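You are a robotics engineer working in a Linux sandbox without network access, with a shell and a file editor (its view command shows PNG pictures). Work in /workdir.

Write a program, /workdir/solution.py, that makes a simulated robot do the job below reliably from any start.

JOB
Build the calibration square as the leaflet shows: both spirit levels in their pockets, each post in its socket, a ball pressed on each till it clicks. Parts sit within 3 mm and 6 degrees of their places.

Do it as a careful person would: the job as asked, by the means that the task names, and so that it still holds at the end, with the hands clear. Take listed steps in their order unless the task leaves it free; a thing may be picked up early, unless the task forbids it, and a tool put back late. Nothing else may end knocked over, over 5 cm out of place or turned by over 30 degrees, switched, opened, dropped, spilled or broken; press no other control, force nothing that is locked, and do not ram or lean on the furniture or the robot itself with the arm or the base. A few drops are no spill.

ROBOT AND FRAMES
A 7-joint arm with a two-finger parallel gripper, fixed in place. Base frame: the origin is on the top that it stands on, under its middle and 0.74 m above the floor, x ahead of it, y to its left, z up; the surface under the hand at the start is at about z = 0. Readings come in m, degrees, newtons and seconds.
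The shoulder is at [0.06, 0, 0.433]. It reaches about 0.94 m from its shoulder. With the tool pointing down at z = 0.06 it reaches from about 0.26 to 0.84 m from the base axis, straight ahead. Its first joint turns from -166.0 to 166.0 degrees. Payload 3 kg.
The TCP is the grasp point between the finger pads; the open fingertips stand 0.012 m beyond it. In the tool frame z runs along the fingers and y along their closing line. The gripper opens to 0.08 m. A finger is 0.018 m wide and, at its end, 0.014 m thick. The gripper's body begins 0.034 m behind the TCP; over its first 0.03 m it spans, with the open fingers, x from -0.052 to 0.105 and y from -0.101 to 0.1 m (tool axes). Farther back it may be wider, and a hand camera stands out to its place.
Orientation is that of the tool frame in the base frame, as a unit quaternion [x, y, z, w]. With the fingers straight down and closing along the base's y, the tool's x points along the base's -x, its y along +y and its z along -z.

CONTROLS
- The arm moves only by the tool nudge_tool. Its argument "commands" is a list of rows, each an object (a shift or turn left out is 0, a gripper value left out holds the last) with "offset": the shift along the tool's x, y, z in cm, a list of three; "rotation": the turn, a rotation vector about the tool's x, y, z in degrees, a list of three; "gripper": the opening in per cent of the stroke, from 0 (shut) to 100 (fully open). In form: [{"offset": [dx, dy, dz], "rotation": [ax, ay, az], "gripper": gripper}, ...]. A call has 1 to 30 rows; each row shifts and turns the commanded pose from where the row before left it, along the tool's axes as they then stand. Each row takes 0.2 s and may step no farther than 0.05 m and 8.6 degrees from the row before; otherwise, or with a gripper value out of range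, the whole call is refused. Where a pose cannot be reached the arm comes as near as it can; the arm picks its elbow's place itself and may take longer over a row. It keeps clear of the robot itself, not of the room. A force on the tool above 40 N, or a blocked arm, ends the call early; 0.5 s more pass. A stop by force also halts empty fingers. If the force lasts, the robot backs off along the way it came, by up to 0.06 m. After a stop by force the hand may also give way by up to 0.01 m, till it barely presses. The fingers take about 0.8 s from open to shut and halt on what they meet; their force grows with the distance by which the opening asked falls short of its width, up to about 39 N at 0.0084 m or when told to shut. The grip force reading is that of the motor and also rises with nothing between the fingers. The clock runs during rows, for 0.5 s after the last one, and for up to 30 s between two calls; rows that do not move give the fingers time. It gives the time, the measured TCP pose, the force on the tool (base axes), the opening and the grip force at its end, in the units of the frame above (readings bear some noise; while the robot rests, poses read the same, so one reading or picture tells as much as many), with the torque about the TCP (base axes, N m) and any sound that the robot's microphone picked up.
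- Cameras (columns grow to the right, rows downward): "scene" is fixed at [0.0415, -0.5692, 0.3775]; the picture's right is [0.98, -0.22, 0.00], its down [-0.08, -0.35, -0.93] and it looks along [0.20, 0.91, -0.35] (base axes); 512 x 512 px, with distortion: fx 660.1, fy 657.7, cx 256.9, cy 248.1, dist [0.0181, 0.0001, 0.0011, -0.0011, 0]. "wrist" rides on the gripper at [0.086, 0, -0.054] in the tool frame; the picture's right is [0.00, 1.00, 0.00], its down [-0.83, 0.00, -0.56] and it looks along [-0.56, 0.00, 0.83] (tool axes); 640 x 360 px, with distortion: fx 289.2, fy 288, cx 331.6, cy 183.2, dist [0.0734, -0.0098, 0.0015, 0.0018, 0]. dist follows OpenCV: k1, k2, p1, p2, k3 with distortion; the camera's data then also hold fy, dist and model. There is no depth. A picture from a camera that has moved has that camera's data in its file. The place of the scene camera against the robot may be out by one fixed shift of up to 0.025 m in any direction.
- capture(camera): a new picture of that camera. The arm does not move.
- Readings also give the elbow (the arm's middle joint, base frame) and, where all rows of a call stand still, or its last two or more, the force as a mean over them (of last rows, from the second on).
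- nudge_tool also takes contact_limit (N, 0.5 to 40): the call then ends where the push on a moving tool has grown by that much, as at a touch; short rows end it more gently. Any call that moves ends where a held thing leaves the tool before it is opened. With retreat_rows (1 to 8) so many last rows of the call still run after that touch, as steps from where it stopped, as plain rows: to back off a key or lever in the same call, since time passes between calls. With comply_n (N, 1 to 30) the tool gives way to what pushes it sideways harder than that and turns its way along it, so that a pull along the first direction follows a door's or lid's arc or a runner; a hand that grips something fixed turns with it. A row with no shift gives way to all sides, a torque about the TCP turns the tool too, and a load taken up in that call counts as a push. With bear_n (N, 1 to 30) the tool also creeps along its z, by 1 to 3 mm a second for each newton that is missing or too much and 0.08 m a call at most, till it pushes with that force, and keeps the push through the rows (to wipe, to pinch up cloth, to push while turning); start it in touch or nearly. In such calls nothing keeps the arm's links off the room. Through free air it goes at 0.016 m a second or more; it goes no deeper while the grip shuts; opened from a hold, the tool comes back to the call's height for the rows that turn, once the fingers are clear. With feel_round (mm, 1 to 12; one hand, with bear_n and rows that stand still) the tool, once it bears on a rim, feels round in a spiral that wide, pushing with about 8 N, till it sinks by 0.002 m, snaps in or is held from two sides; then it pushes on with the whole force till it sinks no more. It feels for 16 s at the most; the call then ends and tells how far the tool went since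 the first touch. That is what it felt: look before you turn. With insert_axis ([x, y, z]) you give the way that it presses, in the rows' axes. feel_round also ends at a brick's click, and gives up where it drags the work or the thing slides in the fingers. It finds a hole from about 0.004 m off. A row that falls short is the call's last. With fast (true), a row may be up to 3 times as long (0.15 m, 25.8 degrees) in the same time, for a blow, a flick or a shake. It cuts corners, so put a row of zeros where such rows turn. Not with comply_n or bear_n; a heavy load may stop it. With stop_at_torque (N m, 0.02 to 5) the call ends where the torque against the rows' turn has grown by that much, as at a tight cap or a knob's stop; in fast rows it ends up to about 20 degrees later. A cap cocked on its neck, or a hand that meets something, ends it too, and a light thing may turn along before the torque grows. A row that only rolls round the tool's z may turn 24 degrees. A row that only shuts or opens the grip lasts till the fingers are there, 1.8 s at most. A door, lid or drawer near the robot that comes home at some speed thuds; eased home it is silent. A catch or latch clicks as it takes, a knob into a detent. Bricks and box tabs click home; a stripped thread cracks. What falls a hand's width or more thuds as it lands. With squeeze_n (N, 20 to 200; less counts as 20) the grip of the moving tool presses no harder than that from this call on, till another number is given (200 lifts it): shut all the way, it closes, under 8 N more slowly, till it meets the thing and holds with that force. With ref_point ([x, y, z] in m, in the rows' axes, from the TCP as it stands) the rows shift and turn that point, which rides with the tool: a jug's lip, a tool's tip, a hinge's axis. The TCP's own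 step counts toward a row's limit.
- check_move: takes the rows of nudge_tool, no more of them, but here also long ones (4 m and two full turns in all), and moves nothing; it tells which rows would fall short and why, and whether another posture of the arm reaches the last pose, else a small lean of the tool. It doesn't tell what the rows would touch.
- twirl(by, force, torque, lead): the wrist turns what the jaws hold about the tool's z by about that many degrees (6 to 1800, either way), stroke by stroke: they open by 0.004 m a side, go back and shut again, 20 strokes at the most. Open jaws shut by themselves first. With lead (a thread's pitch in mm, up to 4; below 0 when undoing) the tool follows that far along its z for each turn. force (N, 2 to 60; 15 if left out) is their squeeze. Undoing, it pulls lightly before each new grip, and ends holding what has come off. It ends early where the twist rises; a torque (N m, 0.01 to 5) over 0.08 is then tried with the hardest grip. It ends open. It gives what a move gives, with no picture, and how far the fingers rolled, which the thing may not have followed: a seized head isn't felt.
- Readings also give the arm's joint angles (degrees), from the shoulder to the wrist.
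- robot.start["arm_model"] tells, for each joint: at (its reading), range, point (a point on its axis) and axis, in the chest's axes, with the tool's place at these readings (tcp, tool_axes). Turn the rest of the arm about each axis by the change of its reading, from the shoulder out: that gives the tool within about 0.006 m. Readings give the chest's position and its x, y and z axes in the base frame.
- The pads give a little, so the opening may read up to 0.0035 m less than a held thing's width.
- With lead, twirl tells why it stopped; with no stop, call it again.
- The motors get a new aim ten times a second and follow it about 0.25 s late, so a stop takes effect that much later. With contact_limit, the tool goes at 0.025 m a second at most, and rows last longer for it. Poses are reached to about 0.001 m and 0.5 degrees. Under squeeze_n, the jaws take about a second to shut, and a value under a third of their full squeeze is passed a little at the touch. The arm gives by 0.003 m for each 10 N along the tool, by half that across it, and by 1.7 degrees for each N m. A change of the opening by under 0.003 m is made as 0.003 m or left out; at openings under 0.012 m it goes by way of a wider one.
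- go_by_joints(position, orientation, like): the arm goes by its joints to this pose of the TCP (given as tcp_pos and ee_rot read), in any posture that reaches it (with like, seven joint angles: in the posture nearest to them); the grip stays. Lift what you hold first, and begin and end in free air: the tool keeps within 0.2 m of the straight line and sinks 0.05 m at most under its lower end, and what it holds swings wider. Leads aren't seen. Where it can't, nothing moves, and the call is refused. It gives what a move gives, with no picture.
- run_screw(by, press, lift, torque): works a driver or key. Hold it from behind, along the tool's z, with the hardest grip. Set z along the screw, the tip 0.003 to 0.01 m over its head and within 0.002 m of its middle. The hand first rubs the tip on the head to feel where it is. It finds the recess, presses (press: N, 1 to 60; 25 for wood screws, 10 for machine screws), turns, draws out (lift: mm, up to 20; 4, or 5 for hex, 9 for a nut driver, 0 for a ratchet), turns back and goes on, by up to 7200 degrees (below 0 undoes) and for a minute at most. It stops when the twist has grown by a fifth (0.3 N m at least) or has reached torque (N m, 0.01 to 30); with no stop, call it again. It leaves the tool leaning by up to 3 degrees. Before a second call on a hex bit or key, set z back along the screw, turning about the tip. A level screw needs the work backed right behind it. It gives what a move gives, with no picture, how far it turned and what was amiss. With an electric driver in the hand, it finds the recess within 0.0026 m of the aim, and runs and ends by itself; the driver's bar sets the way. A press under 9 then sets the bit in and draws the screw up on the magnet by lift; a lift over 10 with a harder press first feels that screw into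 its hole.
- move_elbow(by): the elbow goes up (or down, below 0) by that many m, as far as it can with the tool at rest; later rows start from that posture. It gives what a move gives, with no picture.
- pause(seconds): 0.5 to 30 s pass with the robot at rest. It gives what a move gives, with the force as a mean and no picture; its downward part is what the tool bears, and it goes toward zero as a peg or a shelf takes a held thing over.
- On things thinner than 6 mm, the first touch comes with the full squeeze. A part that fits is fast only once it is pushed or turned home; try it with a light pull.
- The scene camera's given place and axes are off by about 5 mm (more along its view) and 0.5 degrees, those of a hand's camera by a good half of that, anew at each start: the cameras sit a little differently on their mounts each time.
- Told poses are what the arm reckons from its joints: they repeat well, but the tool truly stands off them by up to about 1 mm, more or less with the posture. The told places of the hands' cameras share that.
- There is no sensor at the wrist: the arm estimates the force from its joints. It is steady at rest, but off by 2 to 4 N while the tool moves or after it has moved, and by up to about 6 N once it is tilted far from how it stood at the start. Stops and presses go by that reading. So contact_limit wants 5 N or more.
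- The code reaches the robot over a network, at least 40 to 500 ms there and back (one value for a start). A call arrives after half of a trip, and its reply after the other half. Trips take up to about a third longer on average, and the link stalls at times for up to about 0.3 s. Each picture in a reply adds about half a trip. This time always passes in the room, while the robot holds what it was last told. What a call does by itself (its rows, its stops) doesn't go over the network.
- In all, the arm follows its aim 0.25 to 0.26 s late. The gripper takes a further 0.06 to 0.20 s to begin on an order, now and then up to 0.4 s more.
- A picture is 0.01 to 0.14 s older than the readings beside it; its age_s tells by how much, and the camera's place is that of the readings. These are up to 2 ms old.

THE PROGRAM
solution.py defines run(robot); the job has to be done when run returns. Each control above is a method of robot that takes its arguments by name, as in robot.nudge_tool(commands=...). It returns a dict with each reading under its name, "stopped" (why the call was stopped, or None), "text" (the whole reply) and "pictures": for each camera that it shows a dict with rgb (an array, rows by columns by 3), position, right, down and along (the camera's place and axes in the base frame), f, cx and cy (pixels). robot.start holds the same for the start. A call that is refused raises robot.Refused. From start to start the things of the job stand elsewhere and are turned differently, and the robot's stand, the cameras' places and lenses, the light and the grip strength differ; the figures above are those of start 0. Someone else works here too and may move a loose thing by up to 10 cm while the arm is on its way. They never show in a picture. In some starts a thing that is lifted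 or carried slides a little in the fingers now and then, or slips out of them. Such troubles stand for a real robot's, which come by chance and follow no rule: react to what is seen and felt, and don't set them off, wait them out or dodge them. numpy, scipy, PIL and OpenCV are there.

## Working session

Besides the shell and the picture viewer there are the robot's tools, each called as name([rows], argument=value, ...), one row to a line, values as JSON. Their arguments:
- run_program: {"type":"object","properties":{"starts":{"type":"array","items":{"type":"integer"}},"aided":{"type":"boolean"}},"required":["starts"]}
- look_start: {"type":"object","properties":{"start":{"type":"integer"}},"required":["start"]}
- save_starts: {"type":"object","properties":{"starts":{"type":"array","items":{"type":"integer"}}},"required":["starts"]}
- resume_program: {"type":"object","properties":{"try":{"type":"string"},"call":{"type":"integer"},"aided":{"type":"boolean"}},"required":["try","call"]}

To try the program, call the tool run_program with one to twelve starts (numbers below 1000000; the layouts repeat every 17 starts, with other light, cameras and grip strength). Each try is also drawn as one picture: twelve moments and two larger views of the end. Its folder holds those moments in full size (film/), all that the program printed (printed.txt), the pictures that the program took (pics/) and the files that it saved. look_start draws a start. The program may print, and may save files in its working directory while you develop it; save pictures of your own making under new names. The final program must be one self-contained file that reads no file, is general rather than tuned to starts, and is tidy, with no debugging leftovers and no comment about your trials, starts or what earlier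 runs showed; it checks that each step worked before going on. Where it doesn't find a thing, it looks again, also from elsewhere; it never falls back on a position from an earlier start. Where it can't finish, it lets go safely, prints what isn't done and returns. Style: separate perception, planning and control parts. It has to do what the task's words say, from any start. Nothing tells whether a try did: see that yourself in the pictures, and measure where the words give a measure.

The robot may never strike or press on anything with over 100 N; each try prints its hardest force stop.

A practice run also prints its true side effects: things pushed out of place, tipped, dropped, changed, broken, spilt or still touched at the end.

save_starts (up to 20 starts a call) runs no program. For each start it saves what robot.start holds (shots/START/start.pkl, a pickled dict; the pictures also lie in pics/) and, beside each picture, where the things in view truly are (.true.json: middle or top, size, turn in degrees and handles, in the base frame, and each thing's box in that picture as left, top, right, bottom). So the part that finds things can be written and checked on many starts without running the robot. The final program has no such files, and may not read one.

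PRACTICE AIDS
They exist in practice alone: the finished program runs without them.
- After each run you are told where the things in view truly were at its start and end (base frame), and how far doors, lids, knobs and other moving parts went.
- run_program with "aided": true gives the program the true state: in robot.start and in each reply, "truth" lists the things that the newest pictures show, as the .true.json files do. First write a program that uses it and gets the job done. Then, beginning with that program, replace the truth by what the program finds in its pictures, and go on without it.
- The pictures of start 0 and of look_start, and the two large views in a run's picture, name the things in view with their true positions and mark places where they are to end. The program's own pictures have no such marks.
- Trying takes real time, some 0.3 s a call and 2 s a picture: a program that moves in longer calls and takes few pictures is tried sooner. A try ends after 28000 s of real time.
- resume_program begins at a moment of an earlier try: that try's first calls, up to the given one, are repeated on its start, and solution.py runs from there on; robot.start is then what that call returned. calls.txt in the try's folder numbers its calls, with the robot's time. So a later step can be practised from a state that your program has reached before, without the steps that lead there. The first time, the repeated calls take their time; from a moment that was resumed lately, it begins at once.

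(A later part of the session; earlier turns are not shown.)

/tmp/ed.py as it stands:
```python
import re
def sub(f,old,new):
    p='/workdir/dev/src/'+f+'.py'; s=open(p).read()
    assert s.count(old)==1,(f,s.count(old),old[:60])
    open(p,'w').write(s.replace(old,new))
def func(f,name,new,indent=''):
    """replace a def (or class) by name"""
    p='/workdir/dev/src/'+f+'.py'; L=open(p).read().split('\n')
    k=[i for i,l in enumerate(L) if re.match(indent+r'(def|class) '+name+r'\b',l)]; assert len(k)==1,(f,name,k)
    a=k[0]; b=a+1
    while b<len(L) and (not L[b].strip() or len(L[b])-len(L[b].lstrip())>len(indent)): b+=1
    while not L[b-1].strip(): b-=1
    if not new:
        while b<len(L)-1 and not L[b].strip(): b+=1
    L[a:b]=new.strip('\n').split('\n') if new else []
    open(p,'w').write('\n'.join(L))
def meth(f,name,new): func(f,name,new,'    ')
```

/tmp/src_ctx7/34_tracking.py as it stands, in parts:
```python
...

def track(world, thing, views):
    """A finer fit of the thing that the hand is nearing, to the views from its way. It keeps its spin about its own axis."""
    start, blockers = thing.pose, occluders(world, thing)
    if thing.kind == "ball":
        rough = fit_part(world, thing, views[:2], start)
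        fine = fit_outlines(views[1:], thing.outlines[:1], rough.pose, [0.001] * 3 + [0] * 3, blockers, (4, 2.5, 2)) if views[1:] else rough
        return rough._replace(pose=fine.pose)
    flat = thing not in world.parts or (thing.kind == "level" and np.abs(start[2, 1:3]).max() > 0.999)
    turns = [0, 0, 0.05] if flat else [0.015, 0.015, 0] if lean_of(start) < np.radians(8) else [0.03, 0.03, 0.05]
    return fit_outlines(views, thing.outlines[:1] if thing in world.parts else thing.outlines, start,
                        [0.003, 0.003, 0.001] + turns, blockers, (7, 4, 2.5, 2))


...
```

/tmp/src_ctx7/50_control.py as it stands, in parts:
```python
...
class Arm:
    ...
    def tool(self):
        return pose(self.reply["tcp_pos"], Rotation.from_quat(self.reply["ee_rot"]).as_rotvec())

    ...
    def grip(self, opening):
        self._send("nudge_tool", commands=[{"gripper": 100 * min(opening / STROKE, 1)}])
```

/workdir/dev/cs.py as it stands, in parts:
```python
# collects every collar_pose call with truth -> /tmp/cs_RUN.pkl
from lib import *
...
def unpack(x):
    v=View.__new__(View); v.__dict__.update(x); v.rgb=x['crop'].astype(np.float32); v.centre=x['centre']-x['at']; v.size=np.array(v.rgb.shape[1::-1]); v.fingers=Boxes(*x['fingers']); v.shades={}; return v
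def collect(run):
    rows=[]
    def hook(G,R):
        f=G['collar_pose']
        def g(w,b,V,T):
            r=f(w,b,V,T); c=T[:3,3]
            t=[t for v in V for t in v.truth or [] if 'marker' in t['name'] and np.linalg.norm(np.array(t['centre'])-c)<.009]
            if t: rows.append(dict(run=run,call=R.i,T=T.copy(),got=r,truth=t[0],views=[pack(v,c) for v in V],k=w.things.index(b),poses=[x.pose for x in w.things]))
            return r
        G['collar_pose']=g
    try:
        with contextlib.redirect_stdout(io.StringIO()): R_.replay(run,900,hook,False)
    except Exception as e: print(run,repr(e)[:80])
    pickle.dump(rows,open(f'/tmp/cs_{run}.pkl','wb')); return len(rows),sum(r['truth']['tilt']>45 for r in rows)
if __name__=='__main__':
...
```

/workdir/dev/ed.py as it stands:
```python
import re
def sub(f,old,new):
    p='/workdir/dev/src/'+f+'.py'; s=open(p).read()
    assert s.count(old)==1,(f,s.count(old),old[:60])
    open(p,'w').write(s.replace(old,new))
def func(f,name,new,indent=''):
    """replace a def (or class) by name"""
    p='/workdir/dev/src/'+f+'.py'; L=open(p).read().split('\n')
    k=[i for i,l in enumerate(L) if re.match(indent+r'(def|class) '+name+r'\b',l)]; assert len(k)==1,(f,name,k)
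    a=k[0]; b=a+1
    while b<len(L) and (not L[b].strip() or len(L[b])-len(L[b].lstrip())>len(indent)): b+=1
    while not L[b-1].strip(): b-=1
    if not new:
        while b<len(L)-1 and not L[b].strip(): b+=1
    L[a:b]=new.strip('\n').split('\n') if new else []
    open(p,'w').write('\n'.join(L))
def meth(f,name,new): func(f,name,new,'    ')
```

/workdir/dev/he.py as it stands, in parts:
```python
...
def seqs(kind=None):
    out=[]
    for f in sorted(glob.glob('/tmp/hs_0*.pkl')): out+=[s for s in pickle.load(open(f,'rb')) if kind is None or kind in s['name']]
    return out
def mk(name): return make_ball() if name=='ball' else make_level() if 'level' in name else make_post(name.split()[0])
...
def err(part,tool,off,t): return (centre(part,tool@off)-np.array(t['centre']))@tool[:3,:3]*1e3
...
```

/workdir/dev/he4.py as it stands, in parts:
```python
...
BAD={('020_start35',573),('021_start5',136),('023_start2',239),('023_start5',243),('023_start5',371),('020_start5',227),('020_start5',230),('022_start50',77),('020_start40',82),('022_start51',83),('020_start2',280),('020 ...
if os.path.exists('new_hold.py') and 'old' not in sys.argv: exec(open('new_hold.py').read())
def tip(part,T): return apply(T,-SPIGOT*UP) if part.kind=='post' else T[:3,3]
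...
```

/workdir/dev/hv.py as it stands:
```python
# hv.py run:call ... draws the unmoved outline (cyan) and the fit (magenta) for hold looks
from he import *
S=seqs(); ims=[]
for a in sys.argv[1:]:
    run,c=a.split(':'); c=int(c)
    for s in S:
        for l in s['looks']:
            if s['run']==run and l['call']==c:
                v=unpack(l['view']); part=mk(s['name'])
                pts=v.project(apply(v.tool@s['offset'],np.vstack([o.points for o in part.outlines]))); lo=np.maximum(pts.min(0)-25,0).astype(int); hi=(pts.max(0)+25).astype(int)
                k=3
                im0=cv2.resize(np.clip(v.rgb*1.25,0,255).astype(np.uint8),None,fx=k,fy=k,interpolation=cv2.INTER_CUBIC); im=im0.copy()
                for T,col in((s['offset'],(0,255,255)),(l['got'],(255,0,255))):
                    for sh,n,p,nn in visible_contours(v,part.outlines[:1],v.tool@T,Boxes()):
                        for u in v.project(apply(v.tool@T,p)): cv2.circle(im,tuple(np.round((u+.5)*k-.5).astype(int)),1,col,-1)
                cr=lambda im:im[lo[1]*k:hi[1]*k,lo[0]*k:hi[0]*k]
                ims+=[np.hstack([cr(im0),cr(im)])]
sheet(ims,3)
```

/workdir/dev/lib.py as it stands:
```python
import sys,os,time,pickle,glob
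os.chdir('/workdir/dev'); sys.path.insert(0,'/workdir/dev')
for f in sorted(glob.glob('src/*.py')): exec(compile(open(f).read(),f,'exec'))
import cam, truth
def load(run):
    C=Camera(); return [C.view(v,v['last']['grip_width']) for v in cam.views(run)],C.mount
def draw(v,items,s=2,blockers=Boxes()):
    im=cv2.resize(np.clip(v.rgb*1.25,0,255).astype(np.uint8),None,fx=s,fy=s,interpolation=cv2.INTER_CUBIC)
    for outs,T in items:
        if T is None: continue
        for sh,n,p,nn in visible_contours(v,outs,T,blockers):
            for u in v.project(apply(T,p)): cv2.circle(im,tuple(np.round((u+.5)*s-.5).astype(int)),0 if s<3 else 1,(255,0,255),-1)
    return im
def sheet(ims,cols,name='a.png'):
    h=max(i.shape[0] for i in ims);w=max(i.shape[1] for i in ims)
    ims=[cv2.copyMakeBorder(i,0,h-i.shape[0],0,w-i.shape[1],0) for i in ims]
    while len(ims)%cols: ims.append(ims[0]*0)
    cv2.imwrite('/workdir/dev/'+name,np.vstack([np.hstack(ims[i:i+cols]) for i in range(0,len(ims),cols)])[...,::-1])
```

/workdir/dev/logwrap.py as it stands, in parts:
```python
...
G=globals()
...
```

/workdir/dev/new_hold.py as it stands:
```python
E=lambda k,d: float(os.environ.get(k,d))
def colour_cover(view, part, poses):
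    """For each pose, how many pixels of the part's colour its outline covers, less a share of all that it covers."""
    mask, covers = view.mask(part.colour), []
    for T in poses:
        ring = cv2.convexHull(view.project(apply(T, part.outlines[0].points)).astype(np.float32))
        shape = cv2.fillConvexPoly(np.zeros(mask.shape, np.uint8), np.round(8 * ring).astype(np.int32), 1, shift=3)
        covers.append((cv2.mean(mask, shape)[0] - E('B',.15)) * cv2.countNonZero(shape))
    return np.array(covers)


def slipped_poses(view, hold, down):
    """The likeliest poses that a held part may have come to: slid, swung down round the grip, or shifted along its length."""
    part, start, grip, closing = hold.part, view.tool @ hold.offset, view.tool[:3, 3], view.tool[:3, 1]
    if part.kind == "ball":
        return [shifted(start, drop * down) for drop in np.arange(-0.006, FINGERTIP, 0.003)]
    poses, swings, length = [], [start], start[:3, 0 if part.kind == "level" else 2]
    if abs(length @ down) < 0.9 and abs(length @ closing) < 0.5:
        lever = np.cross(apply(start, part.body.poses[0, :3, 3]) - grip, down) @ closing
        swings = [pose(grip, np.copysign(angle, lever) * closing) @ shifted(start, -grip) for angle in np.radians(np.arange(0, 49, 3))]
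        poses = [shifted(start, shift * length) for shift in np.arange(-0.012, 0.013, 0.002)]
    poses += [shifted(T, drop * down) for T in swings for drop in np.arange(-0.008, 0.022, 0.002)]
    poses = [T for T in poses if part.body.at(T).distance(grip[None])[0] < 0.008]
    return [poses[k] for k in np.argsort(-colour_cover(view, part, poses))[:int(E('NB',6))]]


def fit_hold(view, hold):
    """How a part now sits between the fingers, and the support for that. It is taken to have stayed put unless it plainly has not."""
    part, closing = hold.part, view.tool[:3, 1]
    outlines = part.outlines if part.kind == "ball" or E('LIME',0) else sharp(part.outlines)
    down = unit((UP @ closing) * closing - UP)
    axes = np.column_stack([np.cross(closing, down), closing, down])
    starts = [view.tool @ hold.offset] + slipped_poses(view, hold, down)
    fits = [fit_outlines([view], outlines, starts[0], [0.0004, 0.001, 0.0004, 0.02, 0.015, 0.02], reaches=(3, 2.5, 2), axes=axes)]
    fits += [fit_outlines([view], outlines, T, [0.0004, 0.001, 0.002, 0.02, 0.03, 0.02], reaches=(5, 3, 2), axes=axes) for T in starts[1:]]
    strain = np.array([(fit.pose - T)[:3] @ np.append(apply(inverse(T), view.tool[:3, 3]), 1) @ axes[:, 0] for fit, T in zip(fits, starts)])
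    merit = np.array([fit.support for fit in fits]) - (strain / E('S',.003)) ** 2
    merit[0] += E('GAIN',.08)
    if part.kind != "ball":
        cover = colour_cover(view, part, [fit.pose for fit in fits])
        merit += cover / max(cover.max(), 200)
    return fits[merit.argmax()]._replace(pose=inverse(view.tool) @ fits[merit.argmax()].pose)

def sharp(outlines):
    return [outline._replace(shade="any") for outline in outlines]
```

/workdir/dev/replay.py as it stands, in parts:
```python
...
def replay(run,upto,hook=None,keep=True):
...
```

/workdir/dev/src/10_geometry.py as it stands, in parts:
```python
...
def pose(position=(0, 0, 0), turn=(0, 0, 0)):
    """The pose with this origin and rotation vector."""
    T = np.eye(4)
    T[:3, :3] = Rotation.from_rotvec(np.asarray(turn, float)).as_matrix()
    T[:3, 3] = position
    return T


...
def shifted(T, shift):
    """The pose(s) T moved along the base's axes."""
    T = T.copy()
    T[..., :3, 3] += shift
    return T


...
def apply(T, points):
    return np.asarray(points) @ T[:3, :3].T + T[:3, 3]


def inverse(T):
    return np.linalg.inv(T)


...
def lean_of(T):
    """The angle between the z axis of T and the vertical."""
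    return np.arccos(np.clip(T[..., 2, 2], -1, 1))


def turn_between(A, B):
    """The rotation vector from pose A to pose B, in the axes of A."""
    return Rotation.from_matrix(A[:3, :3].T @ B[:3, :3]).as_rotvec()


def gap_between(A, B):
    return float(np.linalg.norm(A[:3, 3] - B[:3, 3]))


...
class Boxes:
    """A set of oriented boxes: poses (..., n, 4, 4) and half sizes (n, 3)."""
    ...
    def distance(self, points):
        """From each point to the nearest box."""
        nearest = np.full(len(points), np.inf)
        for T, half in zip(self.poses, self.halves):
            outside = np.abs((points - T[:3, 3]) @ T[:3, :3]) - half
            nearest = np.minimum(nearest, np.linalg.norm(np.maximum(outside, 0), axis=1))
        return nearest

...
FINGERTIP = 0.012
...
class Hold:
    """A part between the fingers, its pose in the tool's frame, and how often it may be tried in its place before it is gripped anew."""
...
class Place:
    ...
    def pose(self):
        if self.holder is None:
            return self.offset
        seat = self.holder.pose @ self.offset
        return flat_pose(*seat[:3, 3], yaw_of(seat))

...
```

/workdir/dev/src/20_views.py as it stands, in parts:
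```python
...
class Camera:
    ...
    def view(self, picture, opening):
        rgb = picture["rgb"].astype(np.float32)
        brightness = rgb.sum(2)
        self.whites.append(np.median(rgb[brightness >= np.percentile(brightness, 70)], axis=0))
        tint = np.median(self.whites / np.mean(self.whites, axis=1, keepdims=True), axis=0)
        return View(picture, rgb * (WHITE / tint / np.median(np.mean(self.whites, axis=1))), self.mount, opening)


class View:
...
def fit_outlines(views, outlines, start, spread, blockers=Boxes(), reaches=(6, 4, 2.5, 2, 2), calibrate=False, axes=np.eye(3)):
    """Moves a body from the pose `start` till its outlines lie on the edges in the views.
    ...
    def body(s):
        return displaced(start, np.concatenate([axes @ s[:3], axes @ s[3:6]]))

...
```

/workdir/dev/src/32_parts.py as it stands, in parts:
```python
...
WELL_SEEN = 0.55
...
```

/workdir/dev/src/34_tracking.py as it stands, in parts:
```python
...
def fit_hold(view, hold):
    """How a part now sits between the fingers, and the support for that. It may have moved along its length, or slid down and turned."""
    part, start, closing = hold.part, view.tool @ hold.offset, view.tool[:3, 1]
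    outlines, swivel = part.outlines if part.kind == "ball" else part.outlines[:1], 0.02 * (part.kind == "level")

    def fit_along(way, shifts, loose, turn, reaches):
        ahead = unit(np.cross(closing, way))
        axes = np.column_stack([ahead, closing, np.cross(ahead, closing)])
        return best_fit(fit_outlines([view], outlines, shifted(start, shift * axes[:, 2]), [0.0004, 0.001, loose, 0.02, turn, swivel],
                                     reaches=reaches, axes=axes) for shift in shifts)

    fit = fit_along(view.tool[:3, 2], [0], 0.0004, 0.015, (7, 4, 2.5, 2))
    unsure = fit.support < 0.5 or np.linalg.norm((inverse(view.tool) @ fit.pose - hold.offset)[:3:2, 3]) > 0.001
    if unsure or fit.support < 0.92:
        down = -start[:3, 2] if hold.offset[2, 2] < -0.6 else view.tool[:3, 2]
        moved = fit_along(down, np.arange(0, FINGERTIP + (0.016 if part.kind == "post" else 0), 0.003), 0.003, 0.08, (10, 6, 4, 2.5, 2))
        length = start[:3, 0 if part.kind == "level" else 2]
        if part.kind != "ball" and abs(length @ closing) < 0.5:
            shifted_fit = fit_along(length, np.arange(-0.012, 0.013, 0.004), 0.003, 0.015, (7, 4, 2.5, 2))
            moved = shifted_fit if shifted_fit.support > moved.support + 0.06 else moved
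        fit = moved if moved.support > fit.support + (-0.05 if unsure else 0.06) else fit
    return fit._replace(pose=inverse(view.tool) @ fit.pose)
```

```bash
cd /workdir/dev; python - <<'EOF'
import re
from ed import *
s=open('new_hold.py').read()
a=s.index('    starts = [view.tool @ hold.offset]'); b=s.index('    if part.kind != "ball":\n        cover')
s=s[:a]+'''    fits = [fit_outlines([view], outlines, view.tool @ hold.offset, [0.0004, 0.001, 0.0004, 0.02, 0.015, 0.02], reaches=(3, 2.5, 2), axes=axes)]
    fits += [fit_outlines([view], outlines, T, [0.0004, 0.001, 0.002, 0.02, 0.03, 0.02], reaches=(5, 3, 2), axes=axes)
             for T in slipped_poses(view, hold, down)]
    merit = np.array([fit.support + 0.08 * (fit is fits[0]) for fit in fits])
'''+s[b:]
s=s.replace("E('B',.15)","0.15").replace("int(E('NB',6))","6").replace(''' or E('LIME',0) else sharp(''',' else in_any_shade(')
s=s.replace('''    return fits[merit.argmax()]._replace(pose=inverse(view.tool) @ fits[merit.argmax()].pose)''','''    fit = fits[merit.argmax()]
    return fit._replace(pose=inverse(view.tool) @ fit.pose)''')
s=s[s.index('def colour_cover'):s.index('def sharp')]
t=open('src/34_tracking.py').read()
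t=t[:t.index('def fit_hold')]+s+'\n'
t=t.replace('def track(world','''def in_any_shade(outlines):
    """These outlines, to be fitted to edges of any kind: less choosy, but true where a part's flank mirrors the room."""
    return [outline._replace(shade="any") for outline in outlines]


def track(world''')
open('src/34_tracking.py','w').write(t)
EOF
rm new_hold.py; tail -c 900 src/34_tracking.py; cat > he5.py <<'EOF'
# sequential run over the real sequences: the change of the estimate against the true change
from he import *
from multiprocessing import Pool
def one(s):
    part=mk(s['name']); h=Hold(part,s['offset']); out=[]
    for l in s['looks']:
        v=unpack(l['view']); f=fit_hold(v,h); h.offset=f.pose if f.support>.3 else h.offset
        if l['truth']:
            t=l['truth']; out.append((l['call'],err(part,v.tool,h.offset,t),err(part,v.tool,s['offset'],t),np.degrees(lean_of(v.tool@h.offset))-t['tilt'],f.support))
    return s['run'],s['name'],out
if __name__=='__main__':
    for run,name,out in Pool(2).map(one,seqs()):
        o=[x for x in out if np.linalg.norm((x[1]-x[2])[::2])>2 or np.linalg.norm(x[1])>7]
        for x in o[:1]+o[1:][-1:]: print(run,name,x[0],'new',x[1].round(1),'unmoved',x[2].round(1),'lean err %.0f sup %.2f'%x[3:])
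EOF
OMP_NUM_THREADS=1 python he5.py
```

```text
inly has not."""
    part, closing = hold.part, view.tool[:3, 1]
    outlines = part.outlines if part.kind == "ball" else in_any_shade(part.outlines)
    down = unit((UP @ closing) * closing - UP)
    axes = np.column_stack([np.cross(closing, down), closing, down])
    fits = [fit_outlines([view], outlines, view.tool @ hold.offset, [0.0004, 0.001, 0.0004, 0.02, 0.015, 0.02], reaches=(3, 2.5, 2), axes=axes)]
    fits += [fit_outlines([view], outlines, T, [0.0004, 0.001, 0.002, 0.02, 0.03, 0.02], reaches=(5, 3, 2), axes=axes)
             for T in slipped_poses(view, hold, down)]
    merit = np.array([fit.support + 0.08 * (fit is fits[0]) for fit in fits])
    if part.kind != "ball":
        cover = colour_cover(view, part, [fit.pose for fit in fits])
        merit += cover / max(cover.max(), 200)
    fit = fits[merit.argmax()]
    return fit._replace(pose=inverse(view.tool) @ fit.pose)


020_start0 spirit level 71 new [-0.3  0.8 -0.3] unmoved [-0.6  1.5 -3.1] lean err 1 sup 0.89
020_start0 spirit level 81 new [-0.5  0.   1.1] unmoved [-1.   0.4 -2.4] lean err 1 sup 1.00
020_start15 ball 235 new [-2.3  0.3 -2.6] unmoved [-2.4  0.1 -0.2] lean err 1 sup 0.94
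020_start2 spirit level 280 new [ 1.   0.7 -2.4] unmoved [-0.8  0.5 -1.2] lean err 88 sup 0.98
020_start35 green post 573 new [  7.    1.7 -20.3] unmoved [  7.    1.7 -20.3] lean err 41 sup 0.27
020_start35 green post 595 new [  8.5  -1.8 -12.5] unmoved [  7.8  -1.1 -20.1] lean err 40 sup 0.48
020_start35 green post 619 new [-1.6 -0.4  2.1] unmoved [ 1.9 -0.5 -0.3] lean err -0 sup 0.71
020_start35 green post 626 new [-1.8 -0.5  1.8] unmoved [ 1.5 -0.8 -0.6] lean err -1 sup 0.67
020_start38 ball 199 new [ 1.2 -0.4  0.1] unmoved [ 1.5 -0.4 -2.6] lean err 1 sup 0.93
020_start38 ball 204 new [ 0.8 -0.9 -0.8] unmoved [ 1.1 -1.  -3.5] lean err -1 sup 0.97
020_start40 spirit level 82 new [ 0.3  1.6 -0.7] unmoved [-4.5  1.8 -3.6] lean err 0 sup 1.00
020_start40 spirit level 90 new [-0.   1.2 -0.2] unmoved [-4.   1.1 -3.4] lean err 5 sup 0.96
020_start5 red post 104 new [0.1 0.8 0.5] unmoved [ 0.5  0.5 -2.3] lean err 0 sup 0.90
020_start5 red post 109 new [-0.6  0.6 -0.1] unmoved [-0.2  0.3 -3. ] lean err -1 sup 0.91
020_start5 green post 227 new [ 2.6  0.4 -2.4] unmoved [ 1.2  0.9 -4.4] lean err -1 sup 0.82
020_start5 green post 232 new [ 2.8  0.4 -1.6] unmoved [ 1.5  0.9 -3.7] lean err -1 sup 0.88
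020_start5 green post 557 new [0.8 0.4 0. ] unmoved [-0.3  1.2 -2.3] lean err -5 sup 0.94
020_start5 green post 562 new [0.9 0.1 0. ] unmoved [-0.1  1.5 -2.4] lean err -4 sup 0.83
021_start35 ball 226 new [-0.7  1.2 -0.8] unmoved [-0.3  1.  -3.6] lean err 0 sup 0.87
021_start35 ball 303 new [ 2.4 -0.2 -6.5] unmoved [-0.4 -0.3 -1.2] lean err -13 sup 0.45
021_start35 ball 310 new [ 3.5  1.2 -3.2] unmoved [ 0.8  0.5 -1.3] lean err -13 sup 0.53
021_start43 ball 304 new [-0.8 -0.2 -1.1] unmoved [ 0.8 -0.5 -3.6] lean err 52 sup 0.84
021_start43 ball 309 new [-1.2 -0.3 -0.2] unmoved [ 1.4 -0.6 -5.2] lean err 56 sup 0.82
021_start5 yellow post 136 new [-1.8  0.4  1. ] unmoved [ -5.8  -0.1 -13.3] lean err 1 sup 0.97
021_start5 yellow post 144 new [-0.3  0.3 -0.3] unmoved [ -5.7  -0.4 -14.9] lean err 0 sup 0.93
022_start47 ball 333 new [ 0.2 -0.8 -2.6] unmoved [ 0.1 -1.1 -5.1] lean err 0 sup 0.93
022_start47 ball 338 new [ 0.4  0.  -2.2] unmoved [ 0.4 -0.4 -4.9] lean err -3 sup 0.87
022_start50 spirit level 90 new [ 0.  -0.7 -1.7] unmoved [ 1.8 -0.4 -2.9] lean err -37 sup 0.97
022_start50 spirit level 146 new [-1.   0.5 -1.2] unmoved [ 2.1  0.6 -3.2] lean err -41 sup 0.91
022_start51 spirit level 83 new [ 1.  -0.3 -2.8] unmoved [-3.7  0.2 -4.7] lean err 1 sup 0.91
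022_start51 spirit level 92 new [ 1.9  0.4 -2.8] unmoved [-3.8  1.  -5.7] lean err 2 sup 0.98
023_start2 spirit level 142 new [ 2.4  1.  -2.7] unmoved [ 0.4  0.5 -1. ] lean err 1 sup 1.00
023_start2 green post 239 new [-0.6 -0.1  1. ] unmoved [  3.4  -0.5 -14.5] lean err -2 sup 0.80
023_start2 green post 253 new [-2.2 -0.5  0.7] unmoved [  1.8  -1.  -14.7] lean err 0 sup 0.87
023_start35 ball 369 new [ 1.3 -0.3 -3.2] unmoved [-0.  -0.7 -0.4] lean err 1 sup 0.71
023_start35 ball 385 new [ 1.4 -0.4 -2.2] unmoved [ 0.7 -0.9 -0.3] lean err 0 sup 0.79
023_start35 ball 457 new [1.6 1.  2.9] unmoved [ 0.9 -0.6  5.3] lean err -47 sup 0.45
023_start35 ball 504 new [ 1.1  1.3 -0.9] unmoved [1.3 1.  6.4] lean err -50 sup 0.67
023_start42 yellow post 134 new [-3.8 -1.1  1.2] unmoved [-1.5 -0.9 -1.4] lean err -0 sup 0.96
023_start42 yellow post 155 new [-3.3 -0.7  1.8] unmoved [-1.1 -0.6 -0.8] lean err -1 sup 0.95
023_start42 yellow post 193 new [-2.2  0.4  0.3] unmoved [-0.   1.1 -0.6] lean err -0 sup 1.00
023_start42 yellow post 230 new [-1.7  0.2  6.1] unmoved [ 0.2 -0.1 -1.1] lean err -14 sup 0.91
023_start42 yellow post 235 new [-1.6  1.1  6.2] unmoved [ 0.4  0.6 -1.1] lean err -14 sup 0.68
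023_start42 ball 376 new [ 0.2  0.4 -1.2] unmoved [ 0.6  0.2 -3.5] lean err 0 sup 0.97
023_start42 ball 381 new [ 0.2 -0.2 -1.2] unmoved [ 0.6 -0.4 -3.4] lean err -2 sup 0.97
023_start43 red post 105 new [ 0.1  0.1 -0.2] unmoved [ 0.5  0.  -2.2] lean err 0 sup 0.90
023_start43 red post 110 new [-0.4 -0.3  0.3] unmoved [ 0.1 -0.3 -1.8] lean err -1 sup 0.88
023_start5 spirit level 39 new [ 1.8  1.6 -1.7] unmoved [ 0.1  0.5 -0.5] lean err -0 sup 0.98
023_start5 yellow post 258 new [-3.9  0.6  6.5] unmoved [-7.2 -0.1 -6.9] lean err 2 sup 0.89
023_start5 yellow post 348 new [-2.1  1.4  5.2] unmoved [-8.7  0.5 -4.8] lean err 1 sup 0.94
023_start5 yellow post 371 new [-8.1  0.3  7.7] unmoved [-8.2  0.1  7.8] lean err 1 sup 0.93
023_start5 yellow post 384 new [-7.2  1.4  7.9] unmoved [-7.7  1.2  8.3] lean err -0 sup 0.98
```

```bash
cd /workdir/dev; cat > ts.py <<'EOF'
# collects every track call on parts (and every collar_pose call) with truth -> /tmp/ts_RUN.pkl, /tmp/cs_RUN.pkl
from lib import *
import replay as R_, io, contextlib, cs
def pack(v):
    if not hasattr(v,'packed'):
        im=np.clip(v.rgb*.8+.5,0,255).astype(np.uint8); im[:,:130]=0; im[:,530:]=0
        v.packed=dict(png=cv2.imencode('.png',im)[1],mount=v.mount.copy(),fingers=(v.fingers.poses,v.fingers.halves),**{a:getattr(v,a) for a in('told','focal','centre','dist','size','tool')})
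    return v.packed
def collect(run):
    rows=[]; crow=[]
    def hook(G,R):
        f=G['track']; fc=G['collar_pose']
        def g(w,b,V):
            poses=[x.pose for x in w.things]; r=f(w,b,V)
            if b.kind in('post','level'):
                c=b.middle; t=[t for v in V[::-1] for t in v.truth or [] if b.name in t['name'] and np.linalg.norm(np.array(t['centre'])-c)<.025]
                if t: rows.append(dict(run=run,call=R.i,got=r,truth=t[0],views=[pack(v) for v in V],k=w.things.index(b),poses=poses,seated=b.place is not None))
            return r
        def gc(w,b,V,T):
            r=fc(w,b,V,T); c=T[:3,3]
            t=[t for v in V for t in v.truth or [] if 'marker' in t['name'] and np.linalg.norm(np.array(t['centre'])-c)<.009]
            if t: crow.append(dict(run=run,call=R.i,T=T.copy(),got=r,truth=t[0],views=[cs.pack(v,c) for v in V],k=w.things.index(b),poses=[x.pose for x in w.things]))
            return r
        G['track']=g; G['collar_pose']=gc
    try:
        with contextlib.redirect_stdout(io.StringIO()): R_.replay(run,900,hook,False)
    except Exception as e: print(run,repr(e)[:80])
    pickle.dump(rows,open(f'/tmp/ts_{run}.pkl','wb')); pickle.dump(crow,open(f'/tmp/cs_{run}.pkl','wb')); return len(rows),len(crow),sum(r['truth']['tilt']>45 for r in crow)
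if __name__=='__main__':
    from multiprocessing import Pool
    print(Pool(2,maxtasksperchild=1).map(collect,sys.argv[1:],1))
EOF
python - <<'EOF'
from ed import *
sub('34_tracking','np.arange(-0.006, FINGERTIP, 0.003)','np.arange(0, FINGERTIP, 0.003)')
sub('34_tracking','np.arange(-0.008, 0.022, 0.002)','np.arange(0, 0.022, 0.002)')
sub('34_tracking','''        lever = np.cross(apply(start, part.body.poses[0, :3, 3]) - grip, down) @ closing
        swings = [pose(grip, np.copysign(angle, lever) * closing) @ shifted(start, -grip) for angle in np.radians(np.arange(0, 49, 3))]
''','''        middle = apply(start, part.body.poses[0, :3, 3])
        pivot = middle + (grip - middle) @ length * length
        axis = np.copysign(1, np.cross(middle - pivot, down) @ closing) * closing
        swings = [pose(pivot, angle * axis) @ shifted(start, -pivot) for angle in np.radians(np.arange(0, 49, 3))]
''')
sub('34_tracking','distance(grip[None])[0] < 0.008]','distance(grip[None])[0] < FINGERTIP]')
sub('34_tracking','reaches=(3, 2.5, 2), axes=axes)]','reaches=(6, 3, 2), axes=axes)]')
EOF
export OMP_NUM_THREADS=1; for k in post level ball; do python he4.py $k 1; done; python he5.py | grep -v "ball\|level"; python hv.py 023_start42:230 020_start5:560
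```

```text
still 300 p50 [0.2 0.1 0.6] p95 [0.6 0.5 1.4] bad 0 cpu 0.13
slid 300 p50 [1.  1.3 1. ] p95 [3.8 6.8 4.7] bad 32 cpu 0.13
still 170 p50 [0.1 0.1 0.4] p95 [0.5 0.7 1.3] bad 2 cpu 0.10
slid 170 p50 [0.8 1.  0.9] p95 [ 3.   5.6 16.1] bad 54 cpu 0.10
still 257 p50 [0.1 0.1 0.5] p95 [0.3 0.4 1.3] bad 0 cpu 0.06
slid 257 p50 [0.7 0.6 1.1] p95 [1.9 2.3 2.8] bad 36 cpu 0.06
020_start35 green post 514 new [-2.9  2.2  1. ] unmoved [-0.8  2.  -0.1] lean err 1 sup 0.77
020_start35 green post 516 new [-3.1  1.7  0.6] unmoved [-1.1  1.5 -0.5] lean err 1 sup 0.65
020_start35 green post 573 new [-0.7  2.   0.4] unmoved [  7.    1.7 -20.3] lean err -3 sup 0.97
020_start35 green post 595 new [ 0.3 -0.8  0.4] unmoved [  7.8  -1.1 -20.1] lean err -1 sup 0.90
020_start5 red post 104 new [0.2 0.8 0.4] unmoved [ 0.5  0.5 -2.3] lean err 0 sup 0.91
020_start5 red post 109 new [-0.5  0.6 -0.1] unmoved [-0.2  0.3 -3. ] lean err -1 sup 0.90
020_start5 green post 227 new [ 0.5  0.3 -1. ] unmoved [ 1.2  0.9 -4.4] lean err 0 sup 0.82
020_start5 green post 232 new [ 0.8  0.3 -0.3] unmoved [ 1.5  0.9 -3.7] lean err -0 sup 0.81
020_start5 green post 444 new [-1.9  0.4  4. ] unmoved [ 0.6  0.7 -0.9] lean err -12 sup 0.70
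021_start5 yellow post 136 new [-1.8  0.4  1. ] unmoved [ -5.8  -0.1 -13.3] lean err 1 sup 0.97
021_start5 yellow post 144 new [-0.4  0.3 -0.3] unmoved [ -5.7  -0.4 -14.9] lean err 0 sup 0.92
023_start2 green post 239 new [-0.6 -0.1  1. ] unmoved [  3.4  -0.5 -14.5] lean err -2 sup 0.80
023_start2 green post 253 new [-2.2 -0.5  0.7] unmoved [  1.8  -1.  -14.7] lean err 0 sup 0.86
023_start42 yellow post 134 new [-3.8 -1.1  1.2] unmoved [-1.5 -0.9 -1.4] lean err -0 sup 0.96
023_start42 yellow post 155 new [-3.3 -0.7  1.8] unmoved [-1.1 -0.6 -0.8] lean err -1 sup 0.91
023_start42 yellow post 233 new [-2.   0.7  6.3] unmoved [ 0.7  0.3 -1.3] lean err -12 sup 0.81
023_start42 yellow post 235 new [-2.3  1.1  6.6] unmoved [ 0.4  0.6 -1.1] lean err -13 sup 0.70
023_start43 red post 105 new [ 0.1  0.1 -0.2] unmoved [ 0.5  0.  -2.2] lean err 0 sup 0.90
023_start43 red post 110 new [-0.4 -0.3  0.3] unmoved [ 0.1 -0.3 -1.8] lean err -1 sup 0.88
023_start5 yellow post 258 new [-3.7  0.6  6.7] unmoved [-7.2 -0.1 -6.9] lean err 1 sup 0.88
023_start5 yellow post 348 new [-4.   1.4  7. ] unmoved [-8.7  0.5 -4.8] lean err 4 sup 0.77
023_start5 yellow post 371 new [-8.1  0.3  7.7] unmoved [-8.2  0.1  7.8] lean err 1 sup 0.93
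023_start5 yellow post 384 new [-7.2  1.4  7.9] unmoved [-7.7  1.2  8.3] lean err -0 sup 0.97
```

View /workdir/dev/a.png

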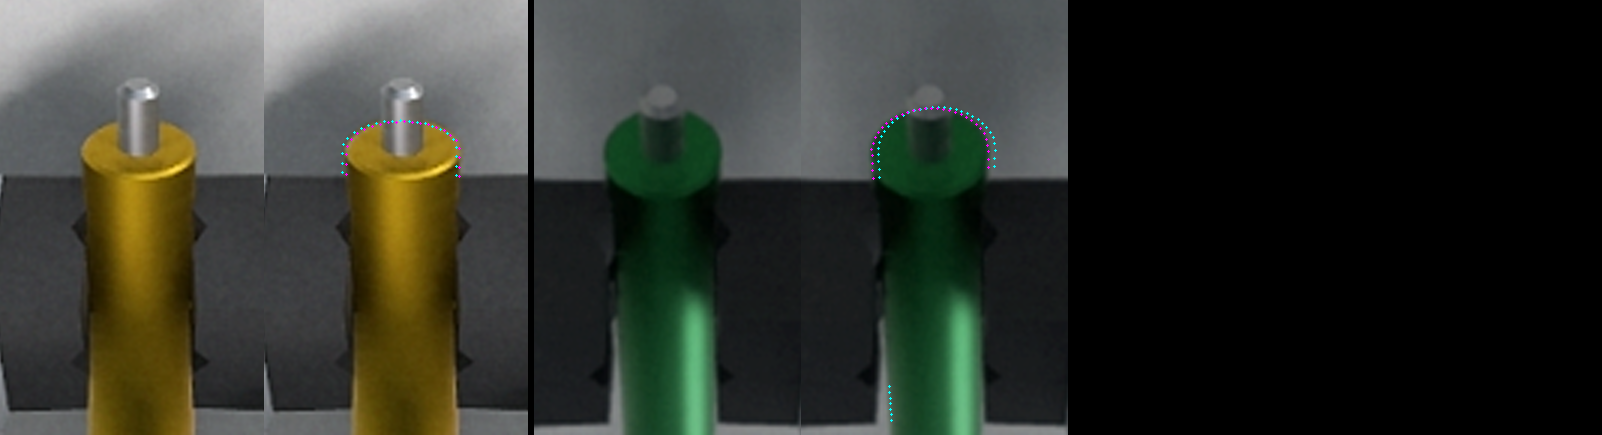

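```bash
cd /workdir/dev; python - <<'EOF'
from ed import *
sub('34_tracking','''    part, closing = hold.part, view.tool[:3, 1]
    outlines''','''    part, closing, view = hold.part, view.tool[:3, 1], copy(view)
    view.fingers = Boxes()
    outlines''')
EOF
export OMP_NUM_THREADS=1; for k in post level ball; do python he4.py $k 1; done; python he5.py | grep -v "ball\|level"; sed -i 's/reaches=(6, 3, 2), axes=axes)\]/reaches=(4, 2.5, 2), axes=axes)]/' src/34_tracking.py; for k in post level ball; do python he4.py $k 1; done; 
```

```text
still 300 p50 [0.2 0.1 0.6] p95 [0.7 0.6 1.5] bad 2 cpu 0.12
slid 300 p50 [1.  1.3 1. ] p95 [3.9 6.9 4.4] bad 36 cpu 0.12
still 170 p50 [0.1 0.1 0.5] p95 [0.5 0.7 1.3] bad 2 cpu 0.10
slid 170 p50 [0.7 0.9 0.9] p95 [ 3.3  6.3 13.6] bad 49 cpu 0.11
still 257 p50 [0.1 0.1 0.5] p95 [0.4 0.4 1.2] bad 0 cpu 0.06
slid 257 p50 [0.7 0.6 1.1] p95 [1.9 2.4 2.7] bad 39 cpu 0.06
020_start35 green post 485 new [-2.2 -0.4  2.2] unmoved [ 0.2 -0.4  0.3] lean err 1 sup 0.74
020_start35 green post 573 new [-0.6  2.   0.4] unmoved [  7.    1.7 -20.3] lean err -3 sup 0.92
020_start35 green post 595 new [ 0.2 -0.8  0.5] unmoved [  7.8  -1.1 -20.1] lean err -1 sup 0.82
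020_start37 red post 95 new [-0.8  0.7 -0.7] unmoved [ 0.6  0.2 -2.2] lean err -1 sup 0.92
020_start37 red post 127 new [-1.8 -0.4  0.3] unmoved [-0.1 -1.  -1.6] lean err -1 sup 0.92
020_start5 red post 104 new [0.  0.8 0.5] unmoved [ 0.5  0.5 -2.3] lean err 0 sup 0.90
020_start5 red post 109 new [-0.8  0.6  0.1] unmoved [-0.2  0.3 -3. ] lean err -0 sup 0.90
020_start5 green post 227 new [ 0.8  0.3 -1.2] unmoved [ 1.2  0.9 -4.4] lean err -0 sup 0.75
020_start5 green post 232 new [ 1.   0.3 -0.4] unmoved [ 1.5  0.9 -3.7] lean err -0 sup 0.73
020_start5 green post 557 new [-0.9  0.4 -0.4] unmoved [-0.3  1.2 -2.3] lean err -1 sup 0.74
020_start5 green post 562 new [-1.   0.7  1. ] unmoved [-0.1  1.5 -2.4] lean err -3 sup 0.66
021_start5 yellow post 136 new [-1.8  0.4  1. ] unmoved [ -5.8  -0.1 -13.3] lean err 1 sup 0.94
021_start5 yellow post 144 new [-0.4  0.3 -0.2] unmoved [ -5.7  -0.4 -14.9] lean err -0 sup 0.89
023_start2 green post 239 new [-0.3  0.   0.7] unmoved [  3.4  -0.5 -14.5] lean err -1 sup 0.79
023_start2 green post 253 new [-2.  -0.5  0.5] unmoved [  1.8  -1.  -14.7] lean err 0 sup 0.82
023_start42 yellow post 134 new [-4.2 -1.1  1.4] unmoved [-1.5 -0.9 -1.4] lean err -0 sup 0.88
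023_start42 yellow post 155 new [-3.7 -0.8  2.1] unmoved [-1.1 -0.6 -0.8] lean err -1 sup 0.87
023_start42 yellow post 188 new [-2.8  0.7  1.2] unmoved [ 0.2  1.5 -0.5] lean err 1 sup 0.92
023_start42 yellow post 193 new [-3.1  0.4  1. ] unmoved [-0.   1.1 -0.6] lean err -0 sup 0.93
023_start42 yellow post 258 new [5.  0.7 5. ] unmoved [ 1.3  0.5 -1.7] lean err -12 sup 0.94
023_start43 red post 105 new [-0.1  0.1 -0. ] unmoved [ 0.5  0.  -2.2] lean err -0 sup 0.82
023_start43 red post 110 new [-0.6 -0.3  0.5] unmoved [ 0.1 -0.3 -1.8] lean err -0 sup 0.83
023_start5 yellow post 258 new [-3.6  0.6  6.3] unmoved [-7.2 -0.1 -6.9] lean err 1 sup 0.88
023_start5 yellow post 348 new [-4.1  1.3  7.3] unmoved [-8.7  0.5 -4.8] lean err 3 sup 0.80
023_start5 yellow post 371 new [-7.8  0.3  7.6] unmoved [-8.2  0.1  7.8] lean err 0 sup 0.85
023_start5 yellow post 384 new [-6.8  1.4  7.9] unmoved [-7.7  1.2  8.3] lean err 0 sup 0.94
still 300 p50 [0.2 0.1 0.6] p95 [0.7 0.5 1.4] bad 3 cpu 0.13
slid 300 p50 [1.  1.3 1. ] p95 [3.9 6.9 4.4] bad 36 cpu 0.12
still 170 p50 [0.1 0.1 0.5] p95 [0.5 0.7 1.5] bad 1 cpu 0.10
slid 170 p50 [0.7 0.8 0.9] p95 [ 3.3  6.  13.7] bad 47 cpu 0.11
still 257 p50 [0.1 0.1 0.5] p95 [0.3 0.4 1.3] bad 0 cpu 0.06
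slid 257 p50 [0.6 0.6 1.1] p95 [2.  2.3 2.7] bad 36 cpu 0.06
```

```bash
cd /workdir/dev; python - <<'EOF'
from ed import *
sub('34_tracking','''    part, closing, view = hold.part, view.tool[:3, 1], copy(view)
    view.fingers = Boxes()
    outlines''','''    part, start, closing = hold.part, view.tool @ hold.offset, view.tool[:3, 1]
    outlines''')
sub('34_tracking','outlines, view.tool @ hold.offset, [0.0004, 0.001, 0.0004, 0.02, 0.015, 0.02], reaches=(4, 2.5, 2)','outlines, start, [0.0004, 0.001, 0.0004, 0.02, 0.015, 0.02], reaches=(5, 3, 2)')
sub('34_tracking','fit.support + 0.08 * (fit is fits[0]) for','fit.support + 0.08 * (fit is fits[0]) - 0.4 * np.linalg.norm(turn_between(start, fit.pose)) for')
EOF
export OMP_NUM_THREADS=1; for k in post level ball; do python he4.py $k 1; done; python he5.py | cut -c1-120; nohup python ts.py 023_start35 023_start5 021_start35 020_start35 020_start38 021_start42 016_start2 018_start9 019_start15 023_start42 023_start16 023_start2 023_start38 023_start43 023_start44 022_start46 022_start47 022_start48 022_start49 022_start50 022_start51 022_start52 022_start53 > /tmp/ts.log 2>&1 &
```

```text
still 300 p50 [0.2 0.1 0.6] p95 [0.6 0.5 1.4] bad 0 cpu 0.13
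slid 300 p50 [1.  1.3 1. ] p95 [3.9 6.2 4. ] bad 33 cpu 0.12
still 170 p50 [0.1 0.1 0.4] p95 [0.5 0.6 1.3] bad 1 cpu 0.10
slid 170 p50 [0.8 1.  0.9] p95 [ 3.4  5.6 15.6] bad 55 cpu 0.10
still 257 p50 [0.1 0.1 0.5] p95 [0.3 0.4 1.3] bad 0 cpu 0.07
slid 257 p50 [0.6 0.6 1.1] p95 [1.9 2.3 2.8] bad 36 cpu 0.07
020_start0 spirit level 71 new [-0.3  0.8 -0.3] unmoved [-0.6  1.5 -3.1] lean err 1 sup 0.89
020_start0 spirit level 81 new [-0.5 -0.   1.2] unmoved [-1.   0.4 -2.4] lean err 1 sup 1.00
020_start2 spirit level 280 new [ 1.   0.7 -2.4] unmoved [-0.8  0.5 -1.2] lean err 88 sup 0.98
020_start35 green post 573 new [-0.4  2.   0.1] unmoved [  7.    1.7 -20.3] lean err -1 sup 0.96
020_start35 green post 595 new [ 0.2 -0.8  0.5] unmoved [  7.8  -1.1 -20.1] lean err -0 sup 0.88
020_start38 ball 204 new [ 2.  -1.  -1.7] unmoved [ 1.1 -1.  -3.5] lean err -1 sup 0.93
020_start38 ball 327 new [-0.8 -0.6  0.8] unmoved [ 2.  -0.9 -1.6] lean err -8 sup 0.58
020_start40 spirit level 82 new [ 0.3  1.6 -0.7] unmoved [-4.5  1.8 -3.6] lean err 0 sup 1.00
020_start40 spirit level 90 new [ 0.3  1.2 -0.4] unmoved [-4.   1.1 -3.4] lean err 4 sup 0.95
020_start5 red post 104 new [0.2 0.8 0.4] unmoved [ 0.5  0.5 -2.3] lean err 0 sup 0.91
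020_start5 red post 109 new [-0.5  0.6 -0.1] unmoved [-0.2  0.3 -3. ] lean err -1 sup 0.90
020_start5 green post 227 new [ 0.5  0.3 -1. ] unmoved [ 1.2  0.9 -4.4] lean err 0 sup 0.84
020_start5 green post 232 new [ 0.8  0.3 -0.3] unmoved [ 1.5  0.9 -3.7] lean err -0 sup 0.84
020_start5 green post 444 new [-0.7  0.6  2. ] unmoved [ 0.6  0.7 -0.9] lean err -8 sup 0.68
021_start35 ball 226 new [ 0.9  1.2 -2. ] unmoved [-0.3  1.  -3.6] lean err 0 sup 0.83
021_start43 ball 307 new [ 1.  -0.  -1.8] unmoved [ 2.2 -0.3 -5.9] lean err 54 sup 0.84
021_start43 ball 309 new [ 0.1 -0.2 -1.1] unmoved [ 1.4 -0.6 -5.2] lean err 56 sup 0.82
021_start5 yellow post 136 new [-1.8  0.4  1. ] unmoved [ -5.8  -0.1 -13.3] lean err 1 sup 0.97
021_start5 yellow post 144 new [-0.4  0.3 -0.3] unmoved [ -5.7  -0.4 -14.9] lean err -0 sup 0.92
022_start47 ball 333 new [ 0.2 -0.8 -2.6] unmoved [ 0.1 -1.1 -5.1] lean err 0 sup 0.93
022_start47 ball 338 new [ 0.4  0.  -2.2] unmoved [ 0.4 -0.4 -4.9] lean err -3 sup 0.88
022_start50 spirit level 85 new [ 0.8 -0.8 -2.1] unmoved [ 2.4 -0.5 -3.2] lean err -35 sup 0.97
022_start50 spirit level 146 new [-1.2  0.6 -1. ] unmoved [ 2.1  0.6 -3.2] lean err -40 sup 0.92
022_start51 spirit level 83 new [ 1.  -0.3 -2.8] unmoved [-3.7  0.2 -4.7] lean err 1 sup 0.91
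022_start51 spirit level 92 new [ 2.7  0.4 -3.6] unmoved [-3.8  1.  -5.7] lean err 1 sup 0.98
023_start2 green post 239 new [-0.6 -0.1  1. ] unmoved [  3.4  -0.5 -14.5] lean err -2 sup 0.80
023_start2 green post 253 new [-2.2 -0.5  0.7] unmoved [  1.8  -1.  -14.7] lean err 0 sup 0.87
023_start35 ball 471 new [ 0.4  0.5 11.1] unmoved [0.5 0.7 5.8] lean err -49 sup 0.37
023_start35 ball 504 new [-0.  -0.2 17.8] unmoved [1.3 1.  6.4] lean err -51 sup 0.12
023_start42 yellow post 134 new [-3.8 -1.1  1.2] unmoved [-1.5 -0.9 -1.4] lean err -0 sup 0.96
023_start42 yellow post 155 new [-3.3 -0.7  1.8] unmoved [-1.1 -0.6 -0.8] lean err -1 sup 0.91
023_start43 red post 105 new [ 0.1  0.1 -0.2] unmoved [ 0.5  0.  -2.2] lean err 0 sup 0.90
023_start43 red post 110 new [-0.4 -0.3  0.3] unmoved [ 0.1 -0.3 -1.8] lean err -1 sup 0.86
023_start5 yellow post 258 new [-3.2  0.6  7.5] unmoved [-7.2 -0.1 -6.9] lean err 1 sup 0.91
023_start5 yellow post 348 new [-4.2  1.3  7.2] unmoved [-8.7  0.5 -4.8] lean err 4 sup 0.77
023_start5 yellow post 371 new [-8.1  0.3  7.7] unmoved [-8.2  0.1  7.8] lean err 1 sup 0.93
023_start5 yellow post 384 new [-7.2  1.4  7.9] unmoved [-7.7  1.2  8.3] lean err -0 sup 0.98
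```

```bash
cd /workdir/dev; python - <<'EOF'
from ed import *
sub('34_tracking','np.arange(0, FINGERTIP, 0.003)','np.arange(-0.006, FINGERTIP, 0.003)')
sub('34_tracking','''    fits = [fit_outlines([view], outlines, start, [0.0004, 0.001, 0.0004, 0.02, 0.015, 0.02], reaches=(5, 3, 2), axes=axes)]
    fits += [fit_outlines([view], outlines, T, [0.0004, 0.001, 0.002, 0.02, 0.03, 0.02], reaches=(5, 3, 2), axes=axes)
             for T in slipped_poses(view, hold, down)]
    merit = np.array([fit.support + 0.08 * (fit is fits[0]) - 0.4 * np.linalg.norm(turn_between(start, fit.pose)) for fit in fits])
''','''
    def fit_from(T, slide, swing):
        return fit_outlines([view], outlines, T, [0.0004, 0.001, slide, 0.02, swing, 0.02], reaches=(5, 3, 2), axes=axes)

    stayed, moved = fit_from(start, 0.0004, 0.015), [fit_from(T, 0.002, 0.03) for T in slipped_poses(view, hold, down)]
    fits = [stayed] + [fit for fit in moved if fit.support > WELL_SEEN]
    merit = np.array([fit.support + 0.08 * (fit is stayed) - 0.4 * np.linalg.norm(turn_between(start, fit.pose)) for fit in fits])
''')
EOF
export OMP_NUM_THREADS=1; for k in ball post; do python he4.py $k 1; done; python he5.py | grep ball| cut -c1-120; cat /tmp/ts.log; ls /tmp/ts_*
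```

```text
still 257 p50 [0.1 0.1 0.5] p95 [0.3 0.4 1.3] bad 1 cpu 0.11
slid 257 p50 [0.6 0.6 1.1] p95 [1.9 2.5 2.8] bad 39 cpu 0.11
still 300 p50 [0.2 0.1 0.6] p95 [0.6 0.5 1.4] bad 0 cpu 0.14
slid 300 p50 [1.  1.3 1. ] p95 [3.9 6.3 4. ] bad 33 cpu 0.14
020_start15 ball 235 new [-2.3  0.3 -2.6] unmoved [-2.4  0.1 -0.2] lean err 1 sup 0.94
020_start38 ball 204 new [ 2.  -1.  -1.7] unmoved [ 1.1 -1.  -3.5] lean err -1 sup 0.93
020_start38 ball 327 new [-5.4 -0.7  6.5] unmoved [ 2.  -0.9 -1.6] lean err -8 sup 0.64
021_start35 ball 226 new [ 0.9  1.2 -2. ] unmoved [-0.3  1.  -3.6] lean err 0 sup 0.83
021_start43 ball 307 new [ 1.  -0.  -1.8] unmoved [ 2.2 -0.3 -5.9] lean err 54 sup 0.84
021_start43 ball 309 new [ 0.1 -0.2 -1.1] unmoved [ 1.4 -0.6 -5.2] lean err 56 sup 0.82
022_start47 ball 333 new [ 0.2 -0.8 -2.6] unmoved [ 0.1 -1.1 -5.1] lean err 0 sup 0.93
022_start47 ball 338 new [ 0.4  0.  -2.2] unmoved [ 0.4 -0.4 -4.9] lean err -3 sup 0.88
023_start35 ball 369 new [ 1.3 -0.3 -3.2] unmoved [-0.  -0.7 -0.4] lean err 1 sup 0.71
023_start35 ball 385 new [ 1.4 -0.4 -2.2] unmoved [ 0.7 -0.9 -0.3] lean err 0 sup 0.79
023_start35 ball 466 new [ 0.3  1.4 -1.2] unmoved [0.4 0.9 5.7] lean err -50 sup 0.65
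023_start35 ball 504 new [ 0.4  1.3 -0.5] unmoved [1.3 1.  6.4] lean err -51 sup 0.67ls: cannot access '/tmp/ts_*': No such file or directory
```

```bash
cd /workdir/dev; python - <<'EOF'
from ed import *
sub('34_tracking','''    stayed, moved = fit_from(start, 0.0004, 0.015), [fit_from(T, 0.002, 0.03) for T in slipped_poses(view, hold, down)]
    fits = [stayed] + [fit for fit in moved if fit.support > WELL_SEEN]
''','''    stayed, moved = fit_from(start, 0.0004, 0.015), [(fit_from(T, 0.002, 0.03), T) for T in slipped_poses(view, hold, down)]
    fits = [stayed] + [fit for fit, T in moved if fit.support > WELL_SEEN and gap_between(fit.pose, T) < 0.004]
''')
EOF
export OMP_NUM_THREADS=1; for k in ball post level; do python he4.py $k 1; done; python he5.py | grep "ball\|start35\|start5 yel"| cut -c1-120; python hv.py 020_start38:327 023_start35:369 020_start15:235
```

```text
still 257 p50 [0.1 0.1 0.5] p95 [0.3 0.4 1.3] bad 1 cpu 0.12
slid 257 p50 [0.6 0.6 1.1] p95 [1.9 2.5 2.8] bad 39 cpu 0.12
still 300 p50 [0.2 0.1 0.6] p95 [0.6 0.5 1.4] bad 0 cpu 0.15
slid 300 p50 [1.  1.3 1. ] p95 [3.9 6.3 4. ] bad 33 cpu 0.14
still 170 p50 [0.1 0.1 0.4] p95 [0.5 0.6 1.3] bad 1 cpu 0.12
slid 170 p50 [0.8 1.  0.9] p95 [ 3.4  6.4 15. ] bad 55 cpu 0.13
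020_start15 ball 235 new [-2.3  0.3 -2.6] unmoved [-2.4  0.1 -0.2] lean err 1 sup 0.94
020_start35 green post 573 new [-0.4  2.   0.1] unmoved [  7.    1.7 -20.3] lean err -1 sup 0.96
020_start35 green post 595 new [ 0.2 -0.8  0.5] unmoved [  7.8  -1.1 -20.1] lean err -0 sup 0.88
020_start38 ball 204 new [ 2.  -1.  -1.7] unmoved [ 1.1 -1.  -3.5] lean err -1 sup 0.93
020_start38 ball 327 new [-5.4 -0.7  6.5] unmoved [ 2.  -0.9 -1.6] lean err -8 sup 0.64
021_start35 ball 226 new [ 0.9  1.2 -2. ] unmoved [-0.3  1.  -3.6] lean err 0 sup 0.83
021_start43 ball 307 new [ 1.  -0.  -1.8] unmoved [ 2.2 -0.3 -5.9] lean err 54 sup 0.84
021_start43 ball 309 new [ 0.1 -0.2 -1.1] unmoved [ 1.4 -0.6 -5.2] lean err 56 sup 0.82
021_start5 yellow post 136 new [-1.8  0.4  1. ] unmoved [ -5.8  -0.1 -13.3] lean err 1 sup 0.97
021_start5 yellow post 144 new [-0.4  0.3 -0.3] unmoved [ -5.7  -0.4 -14.9] lean err -0 sup 0.92
022_start47 ball 333 new [ 0.2 -0.8 -2.6] unmoved [ 0.1 -1.1 -5.1] lean err 0 sup 0.93
022_start47 ball 338 new [ 0.4  0.  -2.2] unmoved [ 0.4 -0.4 -4.9] lean err -3 sup 0.88
023_start35 ball 369 new [ 1.3 -0.3 -3.2] unmoved [-0.  -0.7 -0.4] lean err 1 sup 0.71
023_start35 ball 385 new [ 1.4 -0.4 -2.2] unmoved [ 0.7 -0.9 -0.3] lean err 0 sup 0.79
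023_start35 ball 466 new [ 0.3  1.4 -1.2] unmoved [0.4 0.9 5.7] lean err -50 sup 0.65
023_start35 ball 504 new [ 0.4  1.3 -0.5] unmoved [1.3 1.  6.4] lean err -51 sup 0.67
023_start5 yellow post 258 new [-3.2  0.6  7.5] unmoved [-7.2 -0.1 -6.9] lean err 1 sup 0.91
023_start5 yellow post 348 new [-4.2  1.3  7.2] unmoved [-8.7  0.5 -4.8] lean err 4 sup 0.77
023_start5 yellow post 371 new [-8.1  0.3  7.7] unmoved [-8.2  0.1  7.8] lean err 1 sup 0.93
023_start5 yellow post 384 new [-7.2  1.4  7.9] unmoved [-7.7  1.2  8.3] lean err -0 sup 0.98
```

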